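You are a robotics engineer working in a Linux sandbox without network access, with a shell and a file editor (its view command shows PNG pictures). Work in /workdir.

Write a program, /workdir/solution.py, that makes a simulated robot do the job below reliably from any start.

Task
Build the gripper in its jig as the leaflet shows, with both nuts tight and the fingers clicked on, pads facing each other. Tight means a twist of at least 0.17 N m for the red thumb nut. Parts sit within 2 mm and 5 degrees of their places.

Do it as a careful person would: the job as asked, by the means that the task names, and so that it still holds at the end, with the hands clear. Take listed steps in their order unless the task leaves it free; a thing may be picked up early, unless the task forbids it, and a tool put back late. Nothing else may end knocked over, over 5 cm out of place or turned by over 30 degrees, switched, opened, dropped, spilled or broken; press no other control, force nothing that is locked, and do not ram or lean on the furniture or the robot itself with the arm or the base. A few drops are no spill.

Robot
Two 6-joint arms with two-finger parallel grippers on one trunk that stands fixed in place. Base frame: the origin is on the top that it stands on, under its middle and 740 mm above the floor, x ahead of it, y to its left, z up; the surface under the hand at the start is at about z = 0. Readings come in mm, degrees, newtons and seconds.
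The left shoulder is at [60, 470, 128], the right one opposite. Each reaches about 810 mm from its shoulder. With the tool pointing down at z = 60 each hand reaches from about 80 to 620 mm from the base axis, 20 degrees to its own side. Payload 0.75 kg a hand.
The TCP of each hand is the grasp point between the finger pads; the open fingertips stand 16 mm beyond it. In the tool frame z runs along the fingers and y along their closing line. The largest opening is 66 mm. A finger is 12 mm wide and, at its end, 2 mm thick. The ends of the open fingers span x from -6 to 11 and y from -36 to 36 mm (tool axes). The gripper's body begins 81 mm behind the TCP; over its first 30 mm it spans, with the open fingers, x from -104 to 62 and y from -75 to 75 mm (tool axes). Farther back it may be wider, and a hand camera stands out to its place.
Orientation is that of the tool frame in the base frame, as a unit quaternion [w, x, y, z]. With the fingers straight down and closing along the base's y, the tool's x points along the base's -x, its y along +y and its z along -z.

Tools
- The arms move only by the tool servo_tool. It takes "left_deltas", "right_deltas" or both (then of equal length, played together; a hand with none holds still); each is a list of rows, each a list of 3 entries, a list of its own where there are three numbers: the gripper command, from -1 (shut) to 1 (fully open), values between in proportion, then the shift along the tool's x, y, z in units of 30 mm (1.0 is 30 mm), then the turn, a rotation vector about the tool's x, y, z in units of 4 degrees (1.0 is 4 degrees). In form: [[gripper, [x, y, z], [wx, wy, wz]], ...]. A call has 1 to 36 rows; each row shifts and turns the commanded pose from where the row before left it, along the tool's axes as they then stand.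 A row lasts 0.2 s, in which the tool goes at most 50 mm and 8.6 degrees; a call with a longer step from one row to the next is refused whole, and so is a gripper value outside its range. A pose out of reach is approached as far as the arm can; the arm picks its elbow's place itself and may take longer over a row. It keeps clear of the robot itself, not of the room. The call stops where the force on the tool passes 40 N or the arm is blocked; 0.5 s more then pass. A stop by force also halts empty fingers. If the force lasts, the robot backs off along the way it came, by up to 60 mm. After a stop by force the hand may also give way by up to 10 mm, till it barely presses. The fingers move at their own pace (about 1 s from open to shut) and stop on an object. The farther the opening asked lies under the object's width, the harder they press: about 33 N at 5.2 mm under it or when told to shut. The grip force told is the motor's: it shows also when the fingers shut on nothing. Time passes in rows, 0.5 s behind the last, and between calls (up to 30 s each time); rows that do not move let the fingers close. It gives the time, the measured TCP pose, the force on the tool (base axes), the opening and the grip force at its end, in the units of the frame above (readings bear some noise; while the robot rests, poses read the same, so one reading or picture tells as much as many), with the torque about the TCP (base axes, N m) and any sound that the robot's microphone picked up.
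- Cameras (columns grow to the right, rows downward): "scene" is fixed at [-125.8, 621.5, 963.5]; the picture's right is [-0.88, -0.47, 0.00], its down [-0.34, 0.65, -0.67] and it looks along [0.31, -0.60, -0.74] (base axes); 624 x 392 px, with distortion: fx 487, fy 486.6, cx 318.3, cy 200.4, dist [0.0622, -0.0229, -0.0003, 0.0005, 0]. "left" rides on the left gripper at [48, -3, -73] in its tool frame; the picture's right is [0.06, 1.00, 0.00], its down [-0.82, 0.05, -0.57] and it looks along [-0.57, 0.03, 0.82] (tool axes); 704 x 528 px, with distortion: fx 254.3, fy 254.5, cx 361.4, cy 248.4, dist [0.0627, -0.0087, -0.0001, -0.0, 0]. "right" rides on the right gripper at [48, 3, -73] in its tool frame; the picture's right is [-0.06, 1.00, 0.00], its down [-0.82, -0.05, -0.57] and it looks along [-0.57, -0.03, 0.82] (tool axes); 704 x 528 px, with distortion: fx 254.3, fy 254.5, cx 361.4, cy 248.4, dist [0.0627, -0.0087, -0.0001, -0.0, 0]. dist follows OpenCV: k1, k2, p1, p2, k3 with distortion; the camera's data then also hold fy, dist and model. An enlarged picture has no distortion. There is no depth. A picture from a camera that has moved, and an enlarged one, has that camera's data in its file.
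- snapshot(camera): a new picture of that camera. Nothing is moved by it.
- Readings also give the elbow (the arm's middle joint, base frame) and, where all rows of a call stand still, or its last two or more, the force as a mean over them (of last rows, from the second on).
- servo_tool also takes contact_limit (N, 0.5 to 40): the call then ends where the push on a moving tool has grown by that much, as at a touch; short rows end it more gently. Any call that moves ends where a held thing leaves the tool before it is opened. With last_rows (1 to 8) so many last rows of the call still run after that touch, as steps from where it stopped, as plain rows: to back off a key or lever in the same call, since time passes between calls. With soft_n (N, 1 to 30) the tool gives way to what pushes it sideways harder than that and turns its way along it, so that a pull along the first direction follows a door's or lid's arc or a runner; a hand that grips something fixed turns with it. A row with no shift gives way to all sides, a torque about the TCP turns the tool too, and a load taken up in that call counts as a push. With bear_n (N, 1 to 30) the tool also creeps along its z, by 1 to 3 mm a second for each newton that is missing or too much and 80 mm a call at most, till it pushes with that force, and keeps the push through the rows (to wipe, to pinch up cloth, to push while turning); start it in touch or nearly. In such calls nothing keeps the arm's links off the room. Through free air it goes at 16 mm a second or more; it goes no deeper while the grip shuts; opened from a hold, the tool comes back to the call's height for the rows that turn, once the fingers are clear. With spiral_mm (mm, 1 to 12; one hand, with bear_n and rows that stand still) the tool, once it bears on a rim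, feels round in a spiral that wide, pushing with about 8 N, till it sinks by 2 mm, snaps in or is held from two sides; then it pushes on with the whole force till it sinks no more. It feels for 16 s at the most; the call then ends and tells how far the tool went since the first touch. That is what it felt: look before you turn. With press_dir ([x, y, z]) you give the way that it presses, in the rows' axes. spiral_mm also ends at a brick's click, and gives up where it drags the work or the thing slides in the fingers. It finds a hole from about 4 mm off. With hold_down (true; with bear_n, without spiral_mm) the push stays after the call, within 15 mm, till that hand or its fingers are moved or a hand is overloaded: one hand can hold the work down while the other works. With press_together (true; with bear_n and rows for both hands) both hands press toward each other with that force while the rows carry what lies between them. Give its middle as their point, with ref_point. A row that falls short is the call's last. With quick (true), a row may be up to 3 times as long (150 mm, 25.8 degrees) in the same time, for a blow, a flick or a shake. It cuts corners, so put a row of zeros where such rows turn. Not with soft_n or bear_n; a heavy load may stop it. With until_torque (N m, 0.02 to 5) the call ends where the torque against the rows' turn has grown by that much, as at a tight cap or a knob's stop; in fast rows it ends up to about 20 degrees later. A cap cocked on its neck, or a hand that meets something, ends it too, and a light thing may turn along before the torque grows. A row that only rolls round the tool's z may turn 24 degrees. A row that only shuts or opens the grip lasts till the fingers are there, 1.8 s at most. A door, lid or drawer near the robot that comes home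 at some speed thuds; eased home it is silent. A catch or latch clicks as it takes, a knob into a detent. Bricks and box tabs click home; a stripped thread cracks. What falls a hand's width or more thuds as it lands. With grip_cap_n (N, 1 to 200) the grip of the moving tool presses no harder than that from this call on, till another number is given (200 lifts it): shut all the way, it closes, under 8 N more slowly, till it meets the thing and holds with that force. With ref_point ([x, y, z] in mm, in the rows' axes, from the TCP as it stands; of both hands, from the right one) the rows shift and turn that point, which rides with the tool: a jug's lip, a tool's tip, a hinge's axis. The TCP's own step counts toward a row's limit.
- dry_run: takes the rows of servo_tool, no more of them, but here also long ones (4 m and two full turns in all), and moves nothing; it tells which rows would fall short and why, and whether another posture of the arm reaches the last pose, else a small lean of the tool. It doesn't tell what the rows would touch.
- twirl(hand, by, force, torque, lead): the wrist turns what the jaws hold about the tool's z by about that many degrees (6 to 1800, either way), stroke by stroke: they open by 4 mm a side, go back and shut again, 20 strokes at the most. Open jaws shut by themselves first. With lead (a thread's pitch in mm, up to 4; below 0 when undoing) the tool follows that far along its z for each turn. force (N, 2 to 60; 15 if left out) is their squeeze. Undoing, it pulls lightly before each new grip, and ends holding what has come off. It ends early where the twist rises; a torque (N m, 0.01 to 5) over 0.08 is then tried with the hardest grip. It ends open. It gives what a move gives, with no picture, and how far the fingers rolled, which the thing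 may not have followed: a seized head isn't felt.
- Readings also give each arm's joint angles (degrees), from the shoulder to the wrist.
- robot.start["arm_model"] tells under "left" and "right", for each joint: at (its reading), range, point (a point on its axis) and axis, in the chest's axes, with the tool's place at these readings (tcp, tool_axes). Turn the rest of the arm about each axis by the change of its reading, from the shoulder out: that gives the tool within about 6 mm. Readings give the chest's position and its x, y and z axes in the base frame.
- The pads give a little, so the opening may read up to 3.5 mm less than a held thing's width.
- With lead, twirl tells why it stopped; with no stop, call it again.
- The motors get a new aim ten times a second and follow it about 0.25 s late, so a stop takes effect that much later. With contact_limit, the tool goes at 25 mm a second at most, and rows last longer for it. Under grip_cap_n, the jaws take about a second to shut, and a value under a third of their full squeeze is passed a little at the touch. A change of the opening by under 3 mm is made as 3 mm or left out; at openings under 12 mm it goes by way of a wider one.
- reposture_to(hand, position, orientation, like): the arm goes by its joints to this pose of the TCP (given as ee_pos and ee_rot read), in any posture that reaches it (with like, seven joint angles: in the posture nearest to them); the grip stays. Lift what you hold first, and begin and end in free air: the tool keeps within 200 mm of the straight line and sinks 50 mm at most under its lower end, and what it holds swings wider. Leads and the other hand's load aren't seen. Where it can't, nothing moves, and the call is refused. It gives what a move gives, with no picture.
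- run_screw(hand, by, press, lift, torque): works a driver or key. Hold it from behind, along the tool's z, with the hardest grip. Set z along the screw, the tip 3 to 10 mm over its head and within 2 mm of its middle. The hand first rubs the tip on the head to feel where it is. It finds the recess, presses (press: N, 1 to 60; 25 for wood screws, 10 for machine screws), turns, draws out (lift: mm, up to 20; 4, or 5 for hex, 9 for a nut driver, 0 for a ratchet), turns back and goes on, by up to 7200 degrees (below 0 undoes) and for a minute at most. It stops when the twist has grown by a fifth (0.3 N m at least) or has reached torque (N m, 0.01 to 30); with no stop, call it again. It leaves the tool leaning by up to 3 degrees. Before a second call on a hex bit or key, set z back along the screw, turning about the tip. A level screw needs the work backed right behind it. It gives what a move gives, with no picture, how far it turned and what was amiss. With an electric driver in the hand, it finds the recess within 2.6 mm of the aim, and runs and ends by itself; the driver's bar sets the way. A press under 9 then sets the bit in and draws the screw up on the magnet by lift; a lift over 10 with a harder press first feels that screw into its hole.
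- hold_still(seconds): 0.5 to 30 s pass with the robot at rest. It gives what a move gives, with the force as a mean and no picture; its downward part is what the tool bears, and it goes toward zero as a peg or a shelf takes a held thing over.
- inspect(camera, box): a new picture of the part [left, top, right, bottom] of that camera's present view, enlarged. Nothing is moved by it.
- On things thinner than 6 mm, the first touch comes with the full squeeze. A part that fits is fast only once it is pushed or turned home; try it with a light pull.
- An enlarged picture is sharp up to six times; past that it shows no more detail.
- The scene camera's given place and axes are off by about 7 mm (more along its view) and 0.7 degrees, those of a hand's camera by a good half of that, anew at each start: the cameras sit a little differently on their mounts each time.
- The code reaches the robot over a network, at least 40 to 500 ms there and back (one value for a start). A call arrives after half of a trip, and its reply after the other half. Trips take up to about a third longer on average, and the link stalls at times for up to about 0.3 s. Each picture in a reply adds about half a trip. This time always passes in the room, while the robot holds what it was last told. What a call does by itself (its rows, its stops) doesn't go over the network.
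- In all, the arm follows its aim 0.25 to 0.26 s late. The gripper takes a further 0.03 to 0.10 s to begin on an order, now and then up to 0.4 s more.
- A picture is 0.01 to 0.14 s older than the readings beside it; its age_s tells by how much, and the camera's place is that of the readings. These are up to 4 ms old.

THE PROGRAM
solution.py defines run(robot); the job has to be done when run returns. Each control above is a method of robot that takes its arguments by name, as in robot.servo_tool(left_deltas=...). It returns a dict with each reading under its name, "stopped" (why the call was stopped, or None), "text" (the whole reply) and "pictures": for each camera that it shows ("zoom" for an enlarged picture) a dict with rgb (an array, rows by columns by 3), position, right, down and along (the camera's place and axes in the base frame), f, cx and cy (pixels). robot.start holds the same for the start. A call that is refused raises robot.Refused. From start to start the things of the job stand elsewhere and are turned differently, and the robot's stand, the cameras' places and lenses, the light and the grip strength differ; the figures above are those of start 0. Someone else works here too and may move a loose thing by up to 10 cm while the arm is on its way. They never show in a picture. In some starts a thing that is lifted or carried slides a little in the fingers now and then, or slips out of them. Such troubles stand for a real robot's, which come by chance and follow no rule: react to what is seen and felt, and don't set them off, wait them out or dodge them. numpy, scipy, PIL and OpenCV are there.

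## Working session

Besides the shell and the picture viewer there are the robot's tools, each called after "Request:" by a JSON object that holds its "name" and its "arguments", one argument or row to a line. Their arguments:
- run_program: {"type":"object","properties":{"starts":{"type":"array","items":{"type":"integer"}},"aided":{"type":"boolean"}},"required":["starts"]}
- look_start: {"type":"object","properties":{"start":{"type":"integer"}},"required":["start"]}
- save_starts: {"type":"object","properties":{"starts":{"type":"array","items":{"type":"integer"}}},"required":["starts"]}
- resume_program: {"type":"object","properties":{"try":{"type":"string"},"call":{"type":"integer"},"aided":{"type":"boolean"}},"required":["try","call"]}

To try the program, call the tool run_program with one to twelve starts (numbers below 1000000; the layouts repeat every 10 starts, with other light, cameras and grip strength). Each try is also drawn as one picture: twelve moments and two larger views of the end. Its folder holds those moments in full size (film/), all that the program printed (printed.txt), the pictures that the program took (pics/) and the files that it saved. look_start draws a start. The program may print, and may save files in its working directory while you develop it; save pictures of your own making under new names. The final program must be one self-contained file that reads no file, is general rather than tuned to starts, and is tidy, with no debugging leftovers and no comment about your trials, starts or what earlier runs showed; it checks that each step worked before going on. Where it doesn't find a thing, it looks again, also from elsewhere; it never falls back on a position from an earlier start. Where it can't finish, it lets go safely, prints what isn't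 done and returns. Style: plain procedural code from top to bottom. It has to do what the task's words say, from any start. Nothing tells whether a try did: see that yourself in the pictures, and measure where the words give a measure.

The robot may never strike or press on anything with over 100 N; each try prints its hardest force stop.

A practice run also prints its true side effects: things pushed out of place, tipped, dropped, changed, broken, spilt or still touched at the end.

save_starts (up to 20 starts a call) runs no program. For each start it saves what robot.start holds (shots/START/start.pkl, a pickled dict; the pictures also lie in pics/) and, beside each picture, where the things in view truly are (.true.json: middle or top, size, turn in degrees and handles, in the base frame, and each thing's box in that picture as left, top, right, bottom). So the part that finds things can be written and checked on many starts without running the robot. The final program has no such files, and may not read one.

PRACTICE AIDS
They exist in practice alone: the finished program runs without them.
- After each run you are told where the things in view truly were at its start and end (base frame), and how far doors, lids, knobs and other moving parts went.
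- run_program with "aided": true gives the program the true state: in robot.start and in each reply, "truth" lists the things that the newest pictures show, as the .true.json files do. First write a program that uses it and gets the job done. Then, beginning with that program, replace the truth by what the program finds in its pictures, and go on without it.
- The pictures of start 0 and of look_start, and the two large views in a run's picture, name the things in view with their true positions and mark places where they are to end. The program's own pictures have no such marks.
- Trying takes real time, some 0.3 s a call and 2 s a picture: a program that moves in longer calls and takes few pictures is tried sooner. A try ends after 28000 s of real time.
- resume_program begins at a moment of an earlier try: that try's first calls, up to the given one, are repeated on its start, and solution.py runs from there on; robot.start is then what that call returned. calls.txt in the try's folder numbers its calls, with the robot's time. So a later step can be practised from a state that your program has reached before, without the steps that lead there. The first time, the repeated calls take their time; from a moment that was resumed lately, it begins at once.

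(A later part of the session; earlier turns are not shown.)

View /workdir/runs/029_start0/film.png

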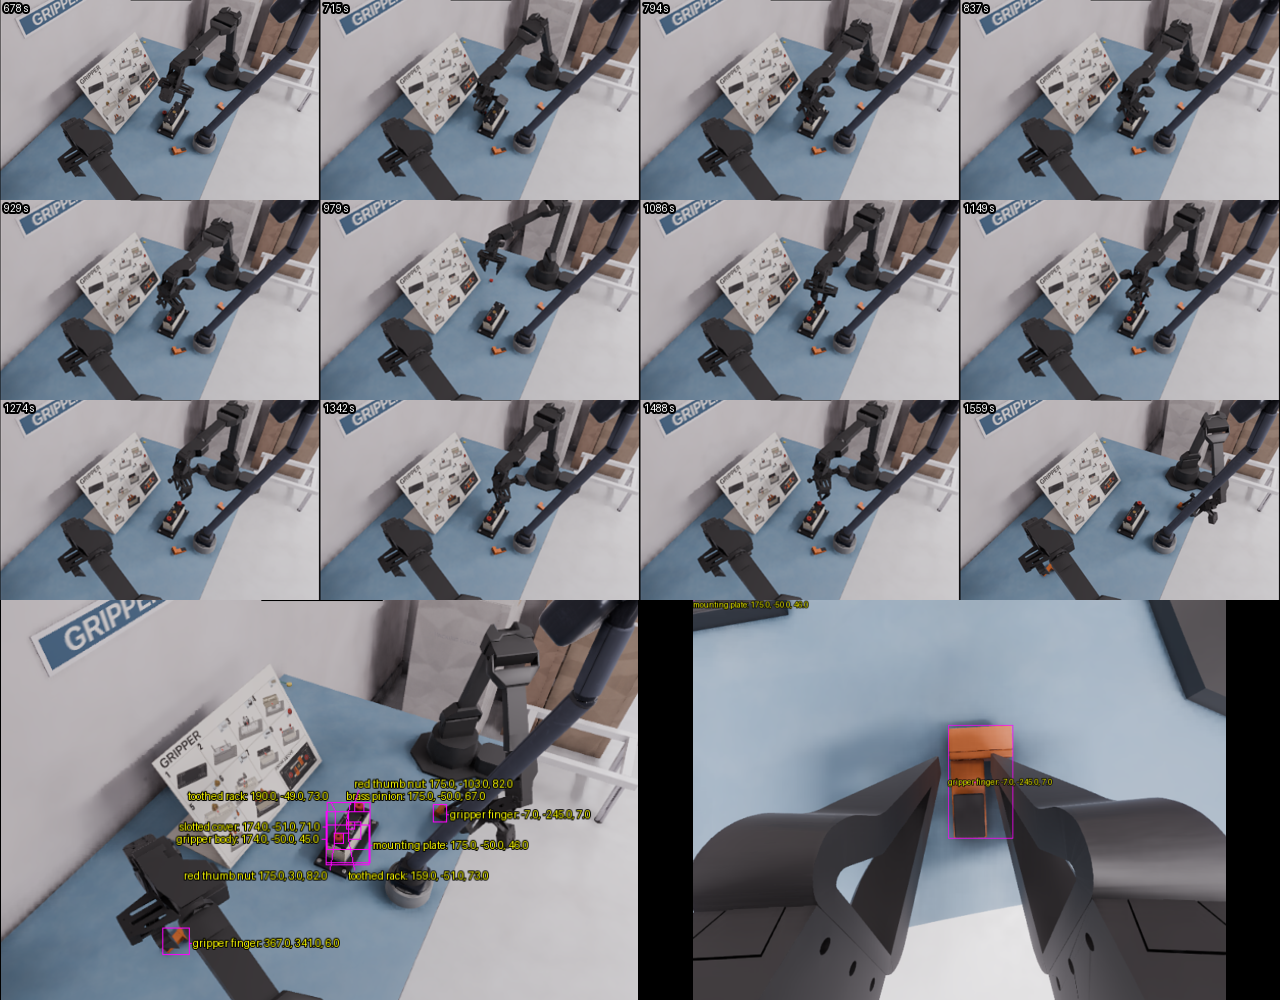

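```bash
cd /workdir; wc -l dev/src/*.py; ls runs | tail -5; cat dev/src/a_frames.py dev/src/b_shapes.py
```

```text
   73 dev/src/a_frames.py
  161 dev/src/b_shapes.py
  146 dev/src/c_vision.py
   96 dev/src/d_arm.py
   79 dev/src/e_look.py
  169 dev/src/f_find.py
  203 dev/src/g_move.py
  172 dev/src/h_plan.py
  135 dev/src/i_survey.py
  235 dev/src/j_handle.py
   81 dev/src/j_nuts.py
   92 dev/src/k_run.py
 1642 total
025_start0
026_start0
027_start0
028_start0
029_start0
"""Builds the small gripper in its jig.

The hand cameras first calibrate both arms on the jig and survey the bench. Each part is then
found, gripped, measured in the hand, lined up over its place, lowered and checked.
Lengths are in mm and angles in degrees; poses are 4 x 4 matrices.
"""
import functools
import itertools
import re

import cv2
import numpy as np
from numpy.linalg import inv, norm
from scipy.optimize import least_squares
from scipy.spatial import ConvexHull
from scipy.spatial.transform import Rotation


class Trouble(Exception):
    """A step did not work out."""


# ---------------------------------------------------------------- poses

def frame(p=(0, 0, 0), R=np.eye(3)):
    T = np.zeros(np.broadcast_shapes(np.shape(p)[:-1], np.shape(R)[:-2]) + (4, 4))
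    T[..., :3, :3], T[..., :3, 3], T[..., 3, 3] = R, p, 1
    return T


def shift(x, y, z):
    return frame((x, y, z))


def spin(axis, degrees):
    i, j = {'x': (1, 2), 'y': (2, 0), 'z': (0, 1)}[axis]
    c, s = np.cos(np.radians(degrees)), np.sin(np.radians(degrees))
    T = np.zeros(np.shape(c) + (4, 4)) + np.eye(4)
    T[..., i, i], T[..., j, j], T[..., j, i], T[..., i, j] = c, c, s, -s
    return T


def twist(v):
    """The pose given by a shift and a rotation vector."""
    v = np.array(v, float)
    return frame(v[..., :3], Rotation.from_rotvec(v[..., 3:], degrees=True).as_matrix())


def untwist(T):
    return np.concatenate([T[..., :3, 3], Rotation.from_matrix(T[..., :3, :3]).as_rotvec(degrees=True)], -1)


def carry(T, points):
    return np.asarray(points, float) @ T[..., :3, :3].swapaxes(-1, -2) + T[..., None, :3, 3]


def place_of(T):
    return T[..., :3, 3]


def gap_between(A, B):
    """The shift and turn from A to B, along the outer frame's axes."""
    return untwist(frame(place_of(B) - place_of(A), B[..., :3, :3] @ A[..., :3, :3].swapaxes(-1, -2)))


def raised(T, height):
    return frame(np.multiply.outer(height, (0, 0, 1))) @ T


SAME = np.eye(4)
DOWN = spin('y', 180)
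BOTH = (1, -1)


# ---------------------------------------------------------------- shapes

def box(x0, x1, y0, y1, z0, z1):
    return np.array(list(itertools.product((x0, x1), (y0, y1), (z0, z1))), float)


def disc(x, y, r, z, n=20):
    a = np.arange(n) * 2 * np.pi / n
    return np.c_[x + r * np.cos(a), y + r * np.sin(a), np.full(n, z)]


def turned(x, y, *profile):
    return np.vstack([disc(x, y, r, z) for r, z in profile])


def square(half, z):
    return np.array([(-half, -half, z), (half, -half, z), (half, half, z), (-half, half, z)])


def rounded(half, r, z0, z1):
    arc = disc(half - r, half - r, r, 0, 16)[:5]
    return np.vstack([arc * [sx, sy, 0] + [0, 0, z] for sx in BOTH for sy in BOTH for z in (z0, z1)])


def mirrored(points, axis):
    flip = np.where(np.arange(3) == axis, -1, 1)
    return np.vstack([points, np.multiply(points, flip)]).astype(float)


def depth_in(m, points):
    """How far points lie outside a model (below zero: inside)."""
    return np.maximum.reduceat(points @ m['planes'][:, :3].T + m['planes'][:, 3], m['first'], axis=-1).min(-1)


def model(solids, rims=(), step=1.5):
    """Convex solids and the rims of holes, as face planes and as samples along the edges."""
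    planes, rows = [], []

    def sample(a, b, n1, n2, rim):
        length = norm(b - a)
        n = max(1, int(length / step))
        rows.extend((*(a + t * (b - a)), *((b - a) / length), *n1, *n2, length / n, rim)
                    for t in (np.arange(n) + .5) / n)

    for points in solids:
        hull = ConvexHull(points)
        planes.append(np.unique(hull.equations.round(4) + 0.0, axis=0))
        normals = hull.equations[:, :3]
        for (i, k), j in np.ndenumerate(hull.neighbors):
            if j > i and normals[i] @ normals[j] < .9999:
                sample(*points[np.delete(hull.simplices[i], k)], normals[i], normals[j], 0)
    for points, side in rims:
        for a, b in zip(points, np.roll(points, 1, 0)):
            sample(a, b, (0, 0, side), (0, 0, side), 1)
    corners = np.vstack(solids)
    m = dict(solids=solids, rims=rims, planes=np.vstack(planes), first=np.cumsum([0] + [len(p) for p in planes[:-1]]),
             corners=corners, low=corners.min(0), high=corners.max(0))
    P, D, n1, n2, length, rim = np.split(np.array(rows), [3, 6, 9, 12, 13], axis=1)
    rim, smooth = rim[:, 0] > 0, (n1 * n2).sum(1) > .85
    a, b, c = (depth_in(m, P + .1 * d) < 0 for d in (n1 - n2, n2 - n1, n1 + n2))
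    keep = rim | ~c & (smooth | ~(a | b))
    m.update(P=P[keep], D=D[keep], n1=n1[keep], n2=n2[keep], length=length[keep, 0], crease=(rim | ~smooth)[keep])
    return m


def joined(members):
    """One model made of several, each at its own pose."""
    return model([carry(T, solid) for m, T in members for solid in m['solids']],
                 [(carry(T, points), side) for m, T in members for points, side in m['rims']], 2)


def skin(solids, step):
    """Points spread over the faces of convex solids."""
    points = []
    for solid in solids:
        for a, b, c in solid[ConvexHull(solid).simplices]:
            n = int(max(norm(a - b), norm(b - c), norm(c - a)) / step) + 1
            points += [(a * i + b * j + c * (n - i - j)) / n for i in range(n + 1) for j in range(n + 1 - i)]
    points = np.vstack(list(solids) + [points])
    spread = points[np.unique(np.round(points / step), axis=0, return_index=True)[1]]
    return np.unique(np.vstack([spread] + [s for s in solids if len(s) < 20]), axis=0)


def jig_shape():
    solids = [box(-92, 92, -42, 42, 0, 9)]
    for s in BOTH:
        solids.append(box(s * 65.5, s * 73.1, -25.5, 25.5, 8, 14.6))
        for u in BOTH:
            solids += [box(s * 45, s * 73.1, u * 24.5, u * 32.1, 8, 14.6), turned(s * 83, u * 32, (5, 8), (5, 14.2))]
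    return model(solids, step=2.5)


def plate_shape():
    studs = [turned(s * 53, 0, (2.9, 11), (2.9, 71), (2, 72)) for s in BOTH]
    return model([box(-65, 65, -24, 24, 0, 12.5)] + studs, [(square(17.8, 12.5), 1)])


def motor_shape():
    return model([rounded(17.5, 2.8, 0, 7), rounded(16.9, 2.8, 6, 27), rounded(17.5, 2.8, 26, 33),
                  turned(0, 0, (3, 32), (3, 54.1), (2.1, 55))])


def body_shape():
    walls = [box(-65, 65, s * 20.4, s * 24, 33, 44.5) for s in BOTH]
    islands = [box(s * 16, s * 65, -10, 10, 33, 44.5) for s in BOTH]
    holes = [(disc(s * 53, 0, 3.3, 44.5), 1) for s in BOTH] + [(disc(0, 0, 5, 34), 1)]
    return model([box(-65, 65, -24, 24, 0, 34)] + walls + islands, holes)


def pinion_shape():
    tooth = mirrored([(9.1, 1.14, 0), (13.6, .59, 0), (9.1, 1.14, 8.7), (13.6, .59, 8.7), (9.1, .8, 10),
                      (12.9, .4, 10)], 1)
    teeth = [carry(spin('z', 30 * k), tooth) for k in range(12)]
    return model([turned(0, 0, (9.7, 0), (9.7, 10)), turned(0, 0, (6.7, 9), (6.7, 20))] + teeth,
                 [(disc(0, 0, 3.3, 20), 1)], step=1)


def rack_shape():
    tooth = mirrored([(2.6, -.4, 0), (.7, -4.7, 0), (2.6, -.4, 8.1), (.7, -4.7, 8.1), (1.2, -.4, 9.6),
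                      (.4, -3.7, 9.6)], 0)
    teeth = [tooth + [(k - 3.5) * 6.283, 0, 0] for k in range(8)]
    return model([box(-25.8, 27, -.7, 5, 0, 9.6), box(13, 27, -1.9, 5, 9.59, 20.5), box(15, 25, -1, 4, 19, 32)]
                 + teeth, step=1)


def cover_shape():
    rails = [box(-65, 65, s * 20.5, s * 24, 0, 7.5) for s in BOTH]
    ends = [box(s * 41, s * 65, -24, 24, 0, 7.5) for s in BOTH]
    holes = [(disc(x, 0, r, z), side) for x, r in ((-53, 3.3), (0, 7.5), (53, 3.3)) for z, side in ((7.5, 1), (0, -1))]
    return model([box(-65, 65, -12.5, 12.5, 0, 7.5)] + rails + ends, holes)


def nut_shape():
    return model([turned(0, 0, (6.5, 0), (6.5, 7)), turned(0, 0, (11, 6), (11, 13), (10.1, 14))],
                 [(disc(0, 0, 3.25, 14), 1), (disc(0, 0, 3.25, 0), -1)], step=1)


def finger_shape():
    blade = mirrored([(-6.7, 9, 15), (9, 9, 15), (-1.4, 9, 58), (-6.7, 9, 58)], 1)
    socket = np.array([(-5.2, 13.65, 0), (5.2, 13.65, 0), (5.2, 19.4, 0), (-5.2, 19.4, 0)])
    return model([box(-9, 9, -9, 23.5, 0, 16), blade, box(-9.7, -5.7, -8, 8, 33, 57)], [(socket, -1)], step=1)


SHAPES = dict(jig=jig_shape(), plate=plate_shape(), motor=motor_shape(), body=body_shape(), pinion=pinion_shape(),
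              rack=rack_shape(), cover=cover_shape(), nut=nut_shape(), finger=finger_shape())
SKINS = {kind: skin(m['solids'], 7) for kind, m in SHAPES.items()}

JAW = [np.array([(5, 0, 16.5), (-5, 0, 16.5), (5, 1.8, 16.5), (-5, 1.8, 16.5), (16.5, 6, -36), (17.5, 22, -36),
                 (-27, 8, -55), (-27, 26, -55), (16.5, 8.5, -62), (16.5, 26, -62), (-24, 9, -62), (-24, 26, -62)]),
       np.array([(x, y, z) for x, z in ((16, -37), (22, -43), (22, -50), (19, -64), (10, -64)) for y in (8, 27)], float),
       box(-22, 20, 8, 30, -82, -62)]
JAWS = {s: model([solid * [1, s, 1] for solid in JAW], step=50) for s in BOTH}
JAW_POINTS = np.vstack([skin(JAW[:1], 5), skin(JAW[1:], 10)])
PALM_POINTS = skin([box(-20, 20, -69, 69, -105, -81), box(-25, 25, -28, 28, -215, -105), box(20, 62, -10, 10, -90, -70),
                    box(-104, -55, -22, 22, -130, -86), box(-55, -20, -14, 14, -135, -105)], 14)
PADDING = np.r_[np.tile(np.where(JAW_POINTS[:, 2] < -30, 2, 0), 2), np.full(len(PALM_POINTS), 6)]
MAST = model([turned(0, 0, (50.5, 0), (50.5, 45)), box(-31, 31, -31, 31, 40, 62), turned(0, 0, (30, 60), (30, 90)),
              box(-24, 22, -25, 25, 88, 115), np.vstack([disc(-5, 0, 18, 100), disc(-140, 0, 18, 600)])], step=50)
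ARM_FOOT = model([turned(0, 0, (102, 0), (102, 25)), turned(0, 0, (68, 20), (68, 150))], step=50)
FIXED = [(MAST, SAME)] + [(ARM_FOOT, shift(60, 470 * s, 0)) for s in BOTH]
```

```bash
cd /workdir; cat dev/src/c_vision.py dev/src/d_arm.py dev/src/e_look.py
```

```text
# ---------------------------------------------------------------- fitting models to pictures

def pixel(view, points):
    """Where points given in the camera's frame lie in the picture."""
    return points[..., :2] / points[..., 2:] * view['f'] + view['centre']


def hidden(points, m, T, grow):
    """Which points (camera frame) lie behind the model that stands at T (camera frame)."""
    back, planes = inv(T), m['planes']
    here = carry(back, points) @ planes[:, :3].T + planes[:, 3] - grow
    eye = planes[:, :3] @ place_of(back) + planes[:, 3] - grow
    with np.errstate(all='ignore'):
        t = here / (here - eye)
    enter = np.maximum.reduceat(np.where(here > 0, np.where(eye > 0, 2, t), 0), m['first'], axis=1)
    leave = np.minimum.reduceat(np.where((here <= 0) & (eye > 0), t, 1), m['first'], axis=1)
    return (enter < leave).any(1)


def in_sight(view, points, others):
    """Which points (camera frame) are inside the picture and behind none of the others."""
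    u = pixel(view, points)
    seen = (points[:, 2] > 5) & (u > 3).all(1) & (u < view['size'] - 4).all(1)
    back = inv(view['T'])
    for m, T, grow in others:
        if seen.any():
            seen[seen] = ~hidden(points[seen], m, back @ T, grow)
    return seen


def outline(view, m, T, others):
    """The edge samples that show with the model at T."""
    local = inv(view['T']) @ T
    ray = place_of(inv(local)) - m['P']
    front1, front2 = (ray * m['n1']).sum(1) > 0, (ray * m['n2']).sum(1) > 0
    i = np.flatnonzero((front1 != front2) | m['crease'] & front1)
    return i[in_sight(view, carry(local, m['P'][i]), [(m, T, -.06), *others])]


def nearest_edges(view, points, directions, reach):
    """For each sample: the nearest strong edge across it, its normal, its weight and the pixels per mm."""
    u = pixel(view, points)
    along = pixel(view, points + .1 * directions) - u
    scale = norm(along, axis=1) + 1e-9
    along /= scale[:, None]
    normal = np.c_[-along[:, 1], along[:, 0]]
    steps = np.arange(-np.ceil(reach) - 2, np.ceil(reach) + 3)
    profile = 0
    for k in (-1.5, 0, 1.5):
        at = (u[:, None] + normal[:, None] * steps[:, None] + k * along[:, None]).astype(np.float32)
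        profile = profile + cv2.remap(view['image'], at, None, cv2.INTER_LINEAR, borderMode=cv2.BORDER_REPLICATE) / 3
    slope = norm(profile[:, 2:] - profile[:, :-2], axis=2) / 2
    a, b, c = slope[:, :-2], slope[:, 1:-1], slope[:, 2:]
    peak = (b > a) & (b >= c)
    offset = steps[2:-2] + np.where(peak, .5 * (a - c) / np.minimum(a - 2 * b + c, -1e-9), 0)
    contrast = np.where(peak, b / (profile[:, 2:-2].mean(2) + 25), 0)
    contrast[contrast < .008] = 0
    best = np.arange(len(u)), (contrast / (contrast + .04) * np.exp(-.5 * (offset / reach / .6) ** 2)).argmax(1)
    return u + normal * offset[best][:, None], normal, contrast[best] / (contrast[best] + .03), scale * 10


def fit(view, m, T, others, doubt, reaches=(12, 8, 5, 3, 2), prior=None, axes=SAME):
    """Pulls a model onto the picture's edges. doubt is how far off the prior pose may be, along and about the
    axes. Gives the pose, the share of its edges that were found, and how firmly they hold it."""
    prior = T if prior is None else prior
    give = np.kron(np.eye(2), axes[:3, :3]) / doubt
    back, stiffness = inv(view['T']), give @ give.T
    grain = max(1, view['f'] / norm(carry(back @ T, m['P']), axis=1).mean() / 3)  # the models are good to 1/3 mm
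    for n, reach in enumerate(np.multiply(reaches, grain)):
        if n % 2 == 0:
            i = outline(view, m, T, others)
            if len(i) < 12:
                return T, 0, np.zeros((6, 6))
        local = back @ T
        found, normal, weight, scale = nearest_edges(view, carry(local, m['P'][i]), m['D'][i] @ local[:3, :3].T, reach)
        share, spread = np.minimum(m['length'][i] * scale / 5, 1), reach / 4
        for _ in range(4):
            P = carry(back @ T, m['P'][i])
            miss = ((found - pixel(view, P)) * normal).sum(1)
            G = np.c_[normal, -(normal * P[:, :2]).sum(1) / P[:, 2]] * view['f'] / P[:, 2:] @ back[:3, :3]
            J = np.c_[G, np.radians(np.cross(m['P'][i] @ T[:3, :3].T, G))]
            W = weight * share / (1 + (miss / spread) ** 2) ** 2 / spread ** 2 / 4
            firm = J.T @ (J * W[:, None])
            step = twist(np.linalg.solve(firm + stiffness, J.T @ (W * miss) + stiffness @ gap_between(T, prior)))
            T = frame(place_of(T) + place_of(step), step[:3, :3] @ T[:3, :3])
    return T, (share * np.minimum(weight / .4, 1) * np.exp(-.5 * (miss / grain) ** 2)).sum() / share.sum(), firm


def fit_well(view, m, T, others, doubt, prior=None, axes=SAME, tries=6, good=.85):
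    """The best of several fits begun around T."""
    prior = T if prior is None else prior
    scatter = np.random.default_rng(0)
    best = fit(view, m, T, others, doubt, prior=prior, axes=axes)
    for _ in range(tries):
        if best[1] >= good:
            break
        step = twist(np.kron(np.eye(2), axes[:3, :3]) @ (scatter.normal(size=6) * np.minimum(doubt, 2)))
        start = frame(place_of(best[0]) + place_of(step), step[:3, :3] @ best[0][:3, :3])
        best = max(best, fit(view, m, start, others, doubt, prior=prior, axes=axes), key=lambda result: result[1])
    return best


def edge_maps(view, scale):
    """Edge strength in eight directions, in the picture shrunk by scale."""
    if scale not in view['edges']:
        image = np.log(cv2.resize(view['image'], None, fx=scale, fy=scale, interpolation=cv2.INTER_AREA) + 25)
        gx, gy = cv2.Sobel(image, -1, 1, 0) / 8, cv2.Sobel(image, -1, 0, 1) / 8
        maps = np.array([norm(gx * float(np.cos(a)) + gy * float(np.sin(a)), axis=2) for a in np.arange(8) * np.pi / 8])
        maps = np.maximum(maps - .8 * np.roll(maps, 4, 0), 0)
        maps /= maps + .03
        view['edges'][scale] = np.array([cv2.GaussianBlur(g, (0, 0), .8) - .7 * cv2.blur(g, (11, 11)) for g in maps])
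    return view['edges'][scale]


def grid(span, step, axes=np.eye(3)[:2]):
    ticks = np.arange(-round(span / step), round(span / step) + 1) * step
    return np.stack(np.meshgrid(*[ticks] * len(axes)), -1).reshape(-1, len(axes)) @ axes


def search(view, m, poses, offsets, step, others):
    """Tries each pose at each offset; gives the score and the best place of each pose, the best first."""
    back, results = inv(view['T']), []
    scale = 2 ** min(0, np.round(2 * np.log2(1.5 * (back @ poses[0])[2, 3] / step / view['f'])) / 2)
    maps = edge_maps(view, scale)
    for T in poses:
        i = outline(view, m, T, others)
        if len(i) < 12:
            continue
        P = carry(back @ T, m['P'][i])
        along = pixel(view, P + .1 * m['D'][i] @ (back @ T)[:3, :3].T) - pixel(view, P)
        run = np.cumsum(norm(along, axis=1) * m['length'][i])
        j = np.searchsorted(run, (np.arange(150) + .5) / 150 * run[-1])
        way = np.round(np.arctan2(along[j, 1], along[j, 0]) / np.pi * 8 + 4).astype(int) % 8
        u = np.floor((pixel(view, P[j] + (offsets @ back[:3, :3].T)[:, None]) + .5) * scale).astype(int)
        inside = (u >= 0).all(2) & (u < maps.shape[:0:-1]).all(2)
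        u[~inside] = 0
        scores = (maps[way, u[..., 1], u[..., 0]] * inside).mean(1)
        results.append((scores.max(), frame(offsets[scores.argmax()]) @ T))
    return sorted(results, key=lambda result: -result[0])


def yawed(T, degrees):
    """T turned about the upright through its origin."""
    return frame(place_of(T), (spin('z', degrees) @ T)[..., :3, :3])


# ---------------------------------------------------------------- the arms

SIDES = {'left': 1, 'right': -1}
JOINT_AXES = 'zyyzyz'
JOINT_RANGE = np.array([(-150, 150), (-80, 76), (17, 160), (-115, 115), (14, 121), (-169, 169)])
FRICTION = np.array([.16, .95, .42, .13, .18, .22])  # how far each joint trails its aim
SCATTER = np.array([.08, .12, .18, .11, .14, .1])  # and by how much it misses a step
# What is calibrated for each arm: joint offsets, joint sag, the camera's mount, the arm's foot.
FLAW_SIZE = np.array([1.2, .7, .7, 2, 1.5, 1.5] + [.001, .08, .08, .08, .08, .001] + [3, 3, 3, .4, .4, .4] + [.7] * 3)

robot = None
arms = {}
world = {}


def new_arm(hand):
    points = np.array(robot.start['arm_model'][hand]['point'])
    shoulder, elbow, wrist = points[[1, 3, 5]]
    tcp = np.array(robot.start['arm_model'][hand]['tcp'])
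    picture = robot.start['pictures'][hand]
    arm = dict(hand=hand, side=SIDES[hand], shoulder=shoulder + [0, 0, robot.start['chest position'][2]],
               links=(0, 0, norm(elbow - shoulder), norm(wrist - elbow), 0, norm(tcp - wrist)),
               lens={key: picture[key] for key in ('f', 'cx', 'cy', 'dist')}, size=np.array(picture['rgb'].shape[1::-1]),
               flaws=np.zeros(len(FLAW_SIZE)), skew=np.zeros(3), fix=SAME, grip=1, held=None, busy=False)
    take_readings(arm, robot.start)
    arm['mount'] = inv(arm['reading']) @ camera_frame(picture)
    arm['aim'] = arm['q']
    return arm


def camera_frame(picture):
    axes = np.c_[picture['right'], picture['down'], picture['along']]
    return frame(picture['position'], Rotation.from_matrix(axes).as_matrix())


def take_readings(arm, reply):
    hand = arm['hand']
    arm['reading'] = frame(reply[hand + '_ee_pos'], Rotation.from_quat(np.roll(reply[hand + '_ee_rot'], -1)).as_matrix())
    arm['q'] = solve(arm, frame(arm['skew']) @ arm['reading'])
    arm['gap'] = reply[hand + '_finger_gap']


def chain(arm, q):
    """The frames of the six joints; the last is the tool's."""
    frames = [frame(arm['shoulder'])]
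    for j, (axis, length) in enumerate(zip(JOINT_AXES, arm['links'])):
        frames.append(frames[-1] @ shift(0, 0, length) @ spin(axis, q[..., j]))
    return frames[1:]


def solve(arm, T):
    """The joint angles for a tool pose, elbow up."""
    _, _, upper, fore, _, tool = arm['links']
    x, y, z = np.moveaxis(place_of(T) - tool * T[..., :3, 2] - arm['shoulder'], -1, 0)
    elbow = np.arccos(np.clip((x * x + y * y + z * z - upper ** 2 - fore ** 2) / (2 * upper * fore), -1, 1))
    waist = np.arctan2(y, x)
    shoulder = np.arctan2(np.hypot(x, y), z) - np.arctan2(fore * np.sin(elbow), upper + fore * np.cos(elbow))
    R = spin('y', -np.degrees(shoulder + elbow)) @ spin('z', -np.degrees(waist)) @ T
    return np.degrees(np.stack([waist, shoulder, elbow, np.arctan2(R[..., 1, 2], R[..., 0, 2]),
                                np.arccos(np.clip(R[..., 2, 2], -1, 1)), np.arctan2(R[..., 2, 1], -R[..., 2, 0])], -1))


def jacobian(arm, q, point):
    """How a point riding on the tool (tool frame) shifts and turns for a degree of each joint."""
    frames = chain(arm, q)
    axes = np.stack([T[..., :3, 'xyz'.index(axis)] for T, axis in zip(frames, JOINT_AXES)], -2)
    levers = carry(frames[-1], [point]) - np.stack([place_of(T) for T in frames], -2)
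    return np.concatenate([np.radians(np.cross(axes, levers)), axes], -1).swapaxes(-1, -2)


def bend(arm, q):
    """By how much the joints truly stand off their readings."""
    return arm['flaws'][:6] - arm['flaws'][6:12] * np.degrees(jacobian(arm, q, (-10, 0, -120))[..., 2, :]) / 100


def tool_at(arm, q=None):
    """The true pose of the tool at these joint readings."""
    q = arm['q'] if q is None else q
    return arm['fix'] @ frame(arm['flaws'][18:]) @ chain(arm, q + bend(arm, q))[-1]


def camera_mount(arm):
    return arm['mount'] @ twist(arm['flaws'][12:18])


def joints_for(arm, T):
    """The joint readings at which the tool truly has this pose."""
    q = solve(arm, frame(-arm['flaws'][18:]) @ inv(arm['fix']) @ T)
    return q - bend(arm, q)


def in_reach(arm, T):
    q = joints_for(arm, T)
    return ((q > JOINT_RANGE[:, 0]) & (q < JOINT_RANGE[:, 1])).all(-1)


# ---------------------------------------------------------------- looking

def aim_view(view):
    """Gives a view its true camera pose and the place of the hand's own fingers."""
    arm = arms[view['hand']]
    view['tool'] = tool_at(arm, view['q'])
    view['T'] = view['tool'] @ camera_mount(arm)
    view['above'] = {}
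    view['fixed'] = [(JAWS[s], view['tool'] @ shift(0, s * view['gap'] / 2, 0), 2.) for s in BOTH] + [(MAST, SAME, 4.)]
    return view


def make_view(arm, picture):
    camera = camera_frame(picture)
    return aim_view(dict(hand=arm['hand'], camera=camera, reading=arm['reading'], gap=arm['gap'], edges={},
                         q=solve(arm, camera @ inv(arm['mount'])), f=picture['f'],
                         centre=np.array([picture['cx'], picture['cy']]), size=np.array(picture['rgb'].shape[1::-1]),
                         image=cv2.GaussianBlur(picture['rgb'].astype(np.float32), (0, 0), .8)))


def look(arm, points=None, margin=8):
    """A picture from the hand, enlarged on the given points."""
    lens, size = arm['lens'], arm['size']
    middle, half = size / 2, size / 2
    if points is not None:
        P = carry(inv(tool_at(arm) @ camera_mount(arm)), points)
        ahead = np.maximum(P[:, 2:], 20)
        rays = np.vstack([(P[:, :2] + s * margin) / ahead for s in BOTH]).clip(-1.5, 1.5)
        u = rays * (1 + lens['dist'][0] * (rays ** 2).sum(1, keepdims=True)) * lens['f'] + [lens['cx'], lens['cy']]
        low, high = u.min(0).clip(0, size), u.max(0).clip(0, size)
        half = size / 2 * np.clip(((high - low) / size).max(), max(lens['f'] / ahead.mean() / 7, 1 / 6), 1)
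        middle = ((low + high) / 2).clip(half, size - half)
    reply = robot.inspect(camera=arm['hand'], box=[int(round(v)) for v in (*(middle - half), *(middle + half))])
    view = make_view(arm, reply['pictures']['zoom'])
    arm['q'] = view['q']
    follow_hand(arm)
    return view


def match_readings(arm, views):
    """Finds the camera's given mount, and the small offset between its given place and the pose readings."""
    tools, cameras = (np.array([view[key] for view in views]) for key in ('reading', 'camera'))
    A = np.vstack([np.c_[T[:3, :3], np.eye(3)] for T in tools] + [np.c_[np.zeros((3, 3)), np.diag([.2, .2, 2])]])
    answer = np.linalg.lstsq(A, np.r_[(place_of(cameras) - place_of(tools)).ravel(), 0, 0, 0], rcond=None)[0]
    turn = Rotation.from_matrix((inv(tools) @ cameras)[:, :3, :3]).mean().as_matrix()
    arm['mount'], arm['skew'] = frame(answer[:3], turn), answer[3:]
    for view in views:
        view['q'] = solve(arm, view['camera'] @ inv(arm['mount']))


def note_jig(view, T, firm):
    """Keeps a measured pose of the jig, with its weights, for the calibration."""
    spread = inv(firm + 1e-3 * np.eye(6)) * 4 + np.diag([.15, .15, .15, .05, .05, .04]) ** 2
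    view['jig'] = inv(view['T']) @ T
    view['weights'] = np.linalg.cholesky(inv(spread)).T


def calibrate(views):
    """Finds the flaws of both arms, and the jig's place, that best explain all sightings of the jig."""
    n = len(FLAW_SIZE)
    sets = [(arm, [view for view in views if view['hand'] == hand and 'jig' in view]) for hand, arm in arms.items()]
    data = [[np.array([view[key] for view in seen]) for key in ('q', 'jig', 'weights')] for _, seen in sets]

    def misses(x):
        world['jig'] = shift(x[0], x[1], 0) @ spin('z', x[2])
        out = []
        for (arm, seen), (q, jig, weights), flaws in zip(sets, data, x[3:].reshape(2, n)):
            arm['flaws'] = flaws * FLAW_SIZE
            if seen:
                miss = (weights @ gap_between(world['jig'], tool_at(arm, q) @ camera_mount(arm) @ jig)[..., None])[..., 0]
                out.append((miss / (1 + (miss ** 2).sum(1, keepdims=True) / 25) ** .3).ravel())
        return np.concatenate(out + [x[3:]])

    start = np.concatenate([untwist(world['jig'])[[0, 1, 5]]] + [arm['flaws'] / FLAW_SIZE for arm in arms.values()])
    misses(least_squares(misses, start, method='lm', ftol=1e-4, max_nfev=1500).x)
    for view in views:
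        aim_view(view)
```

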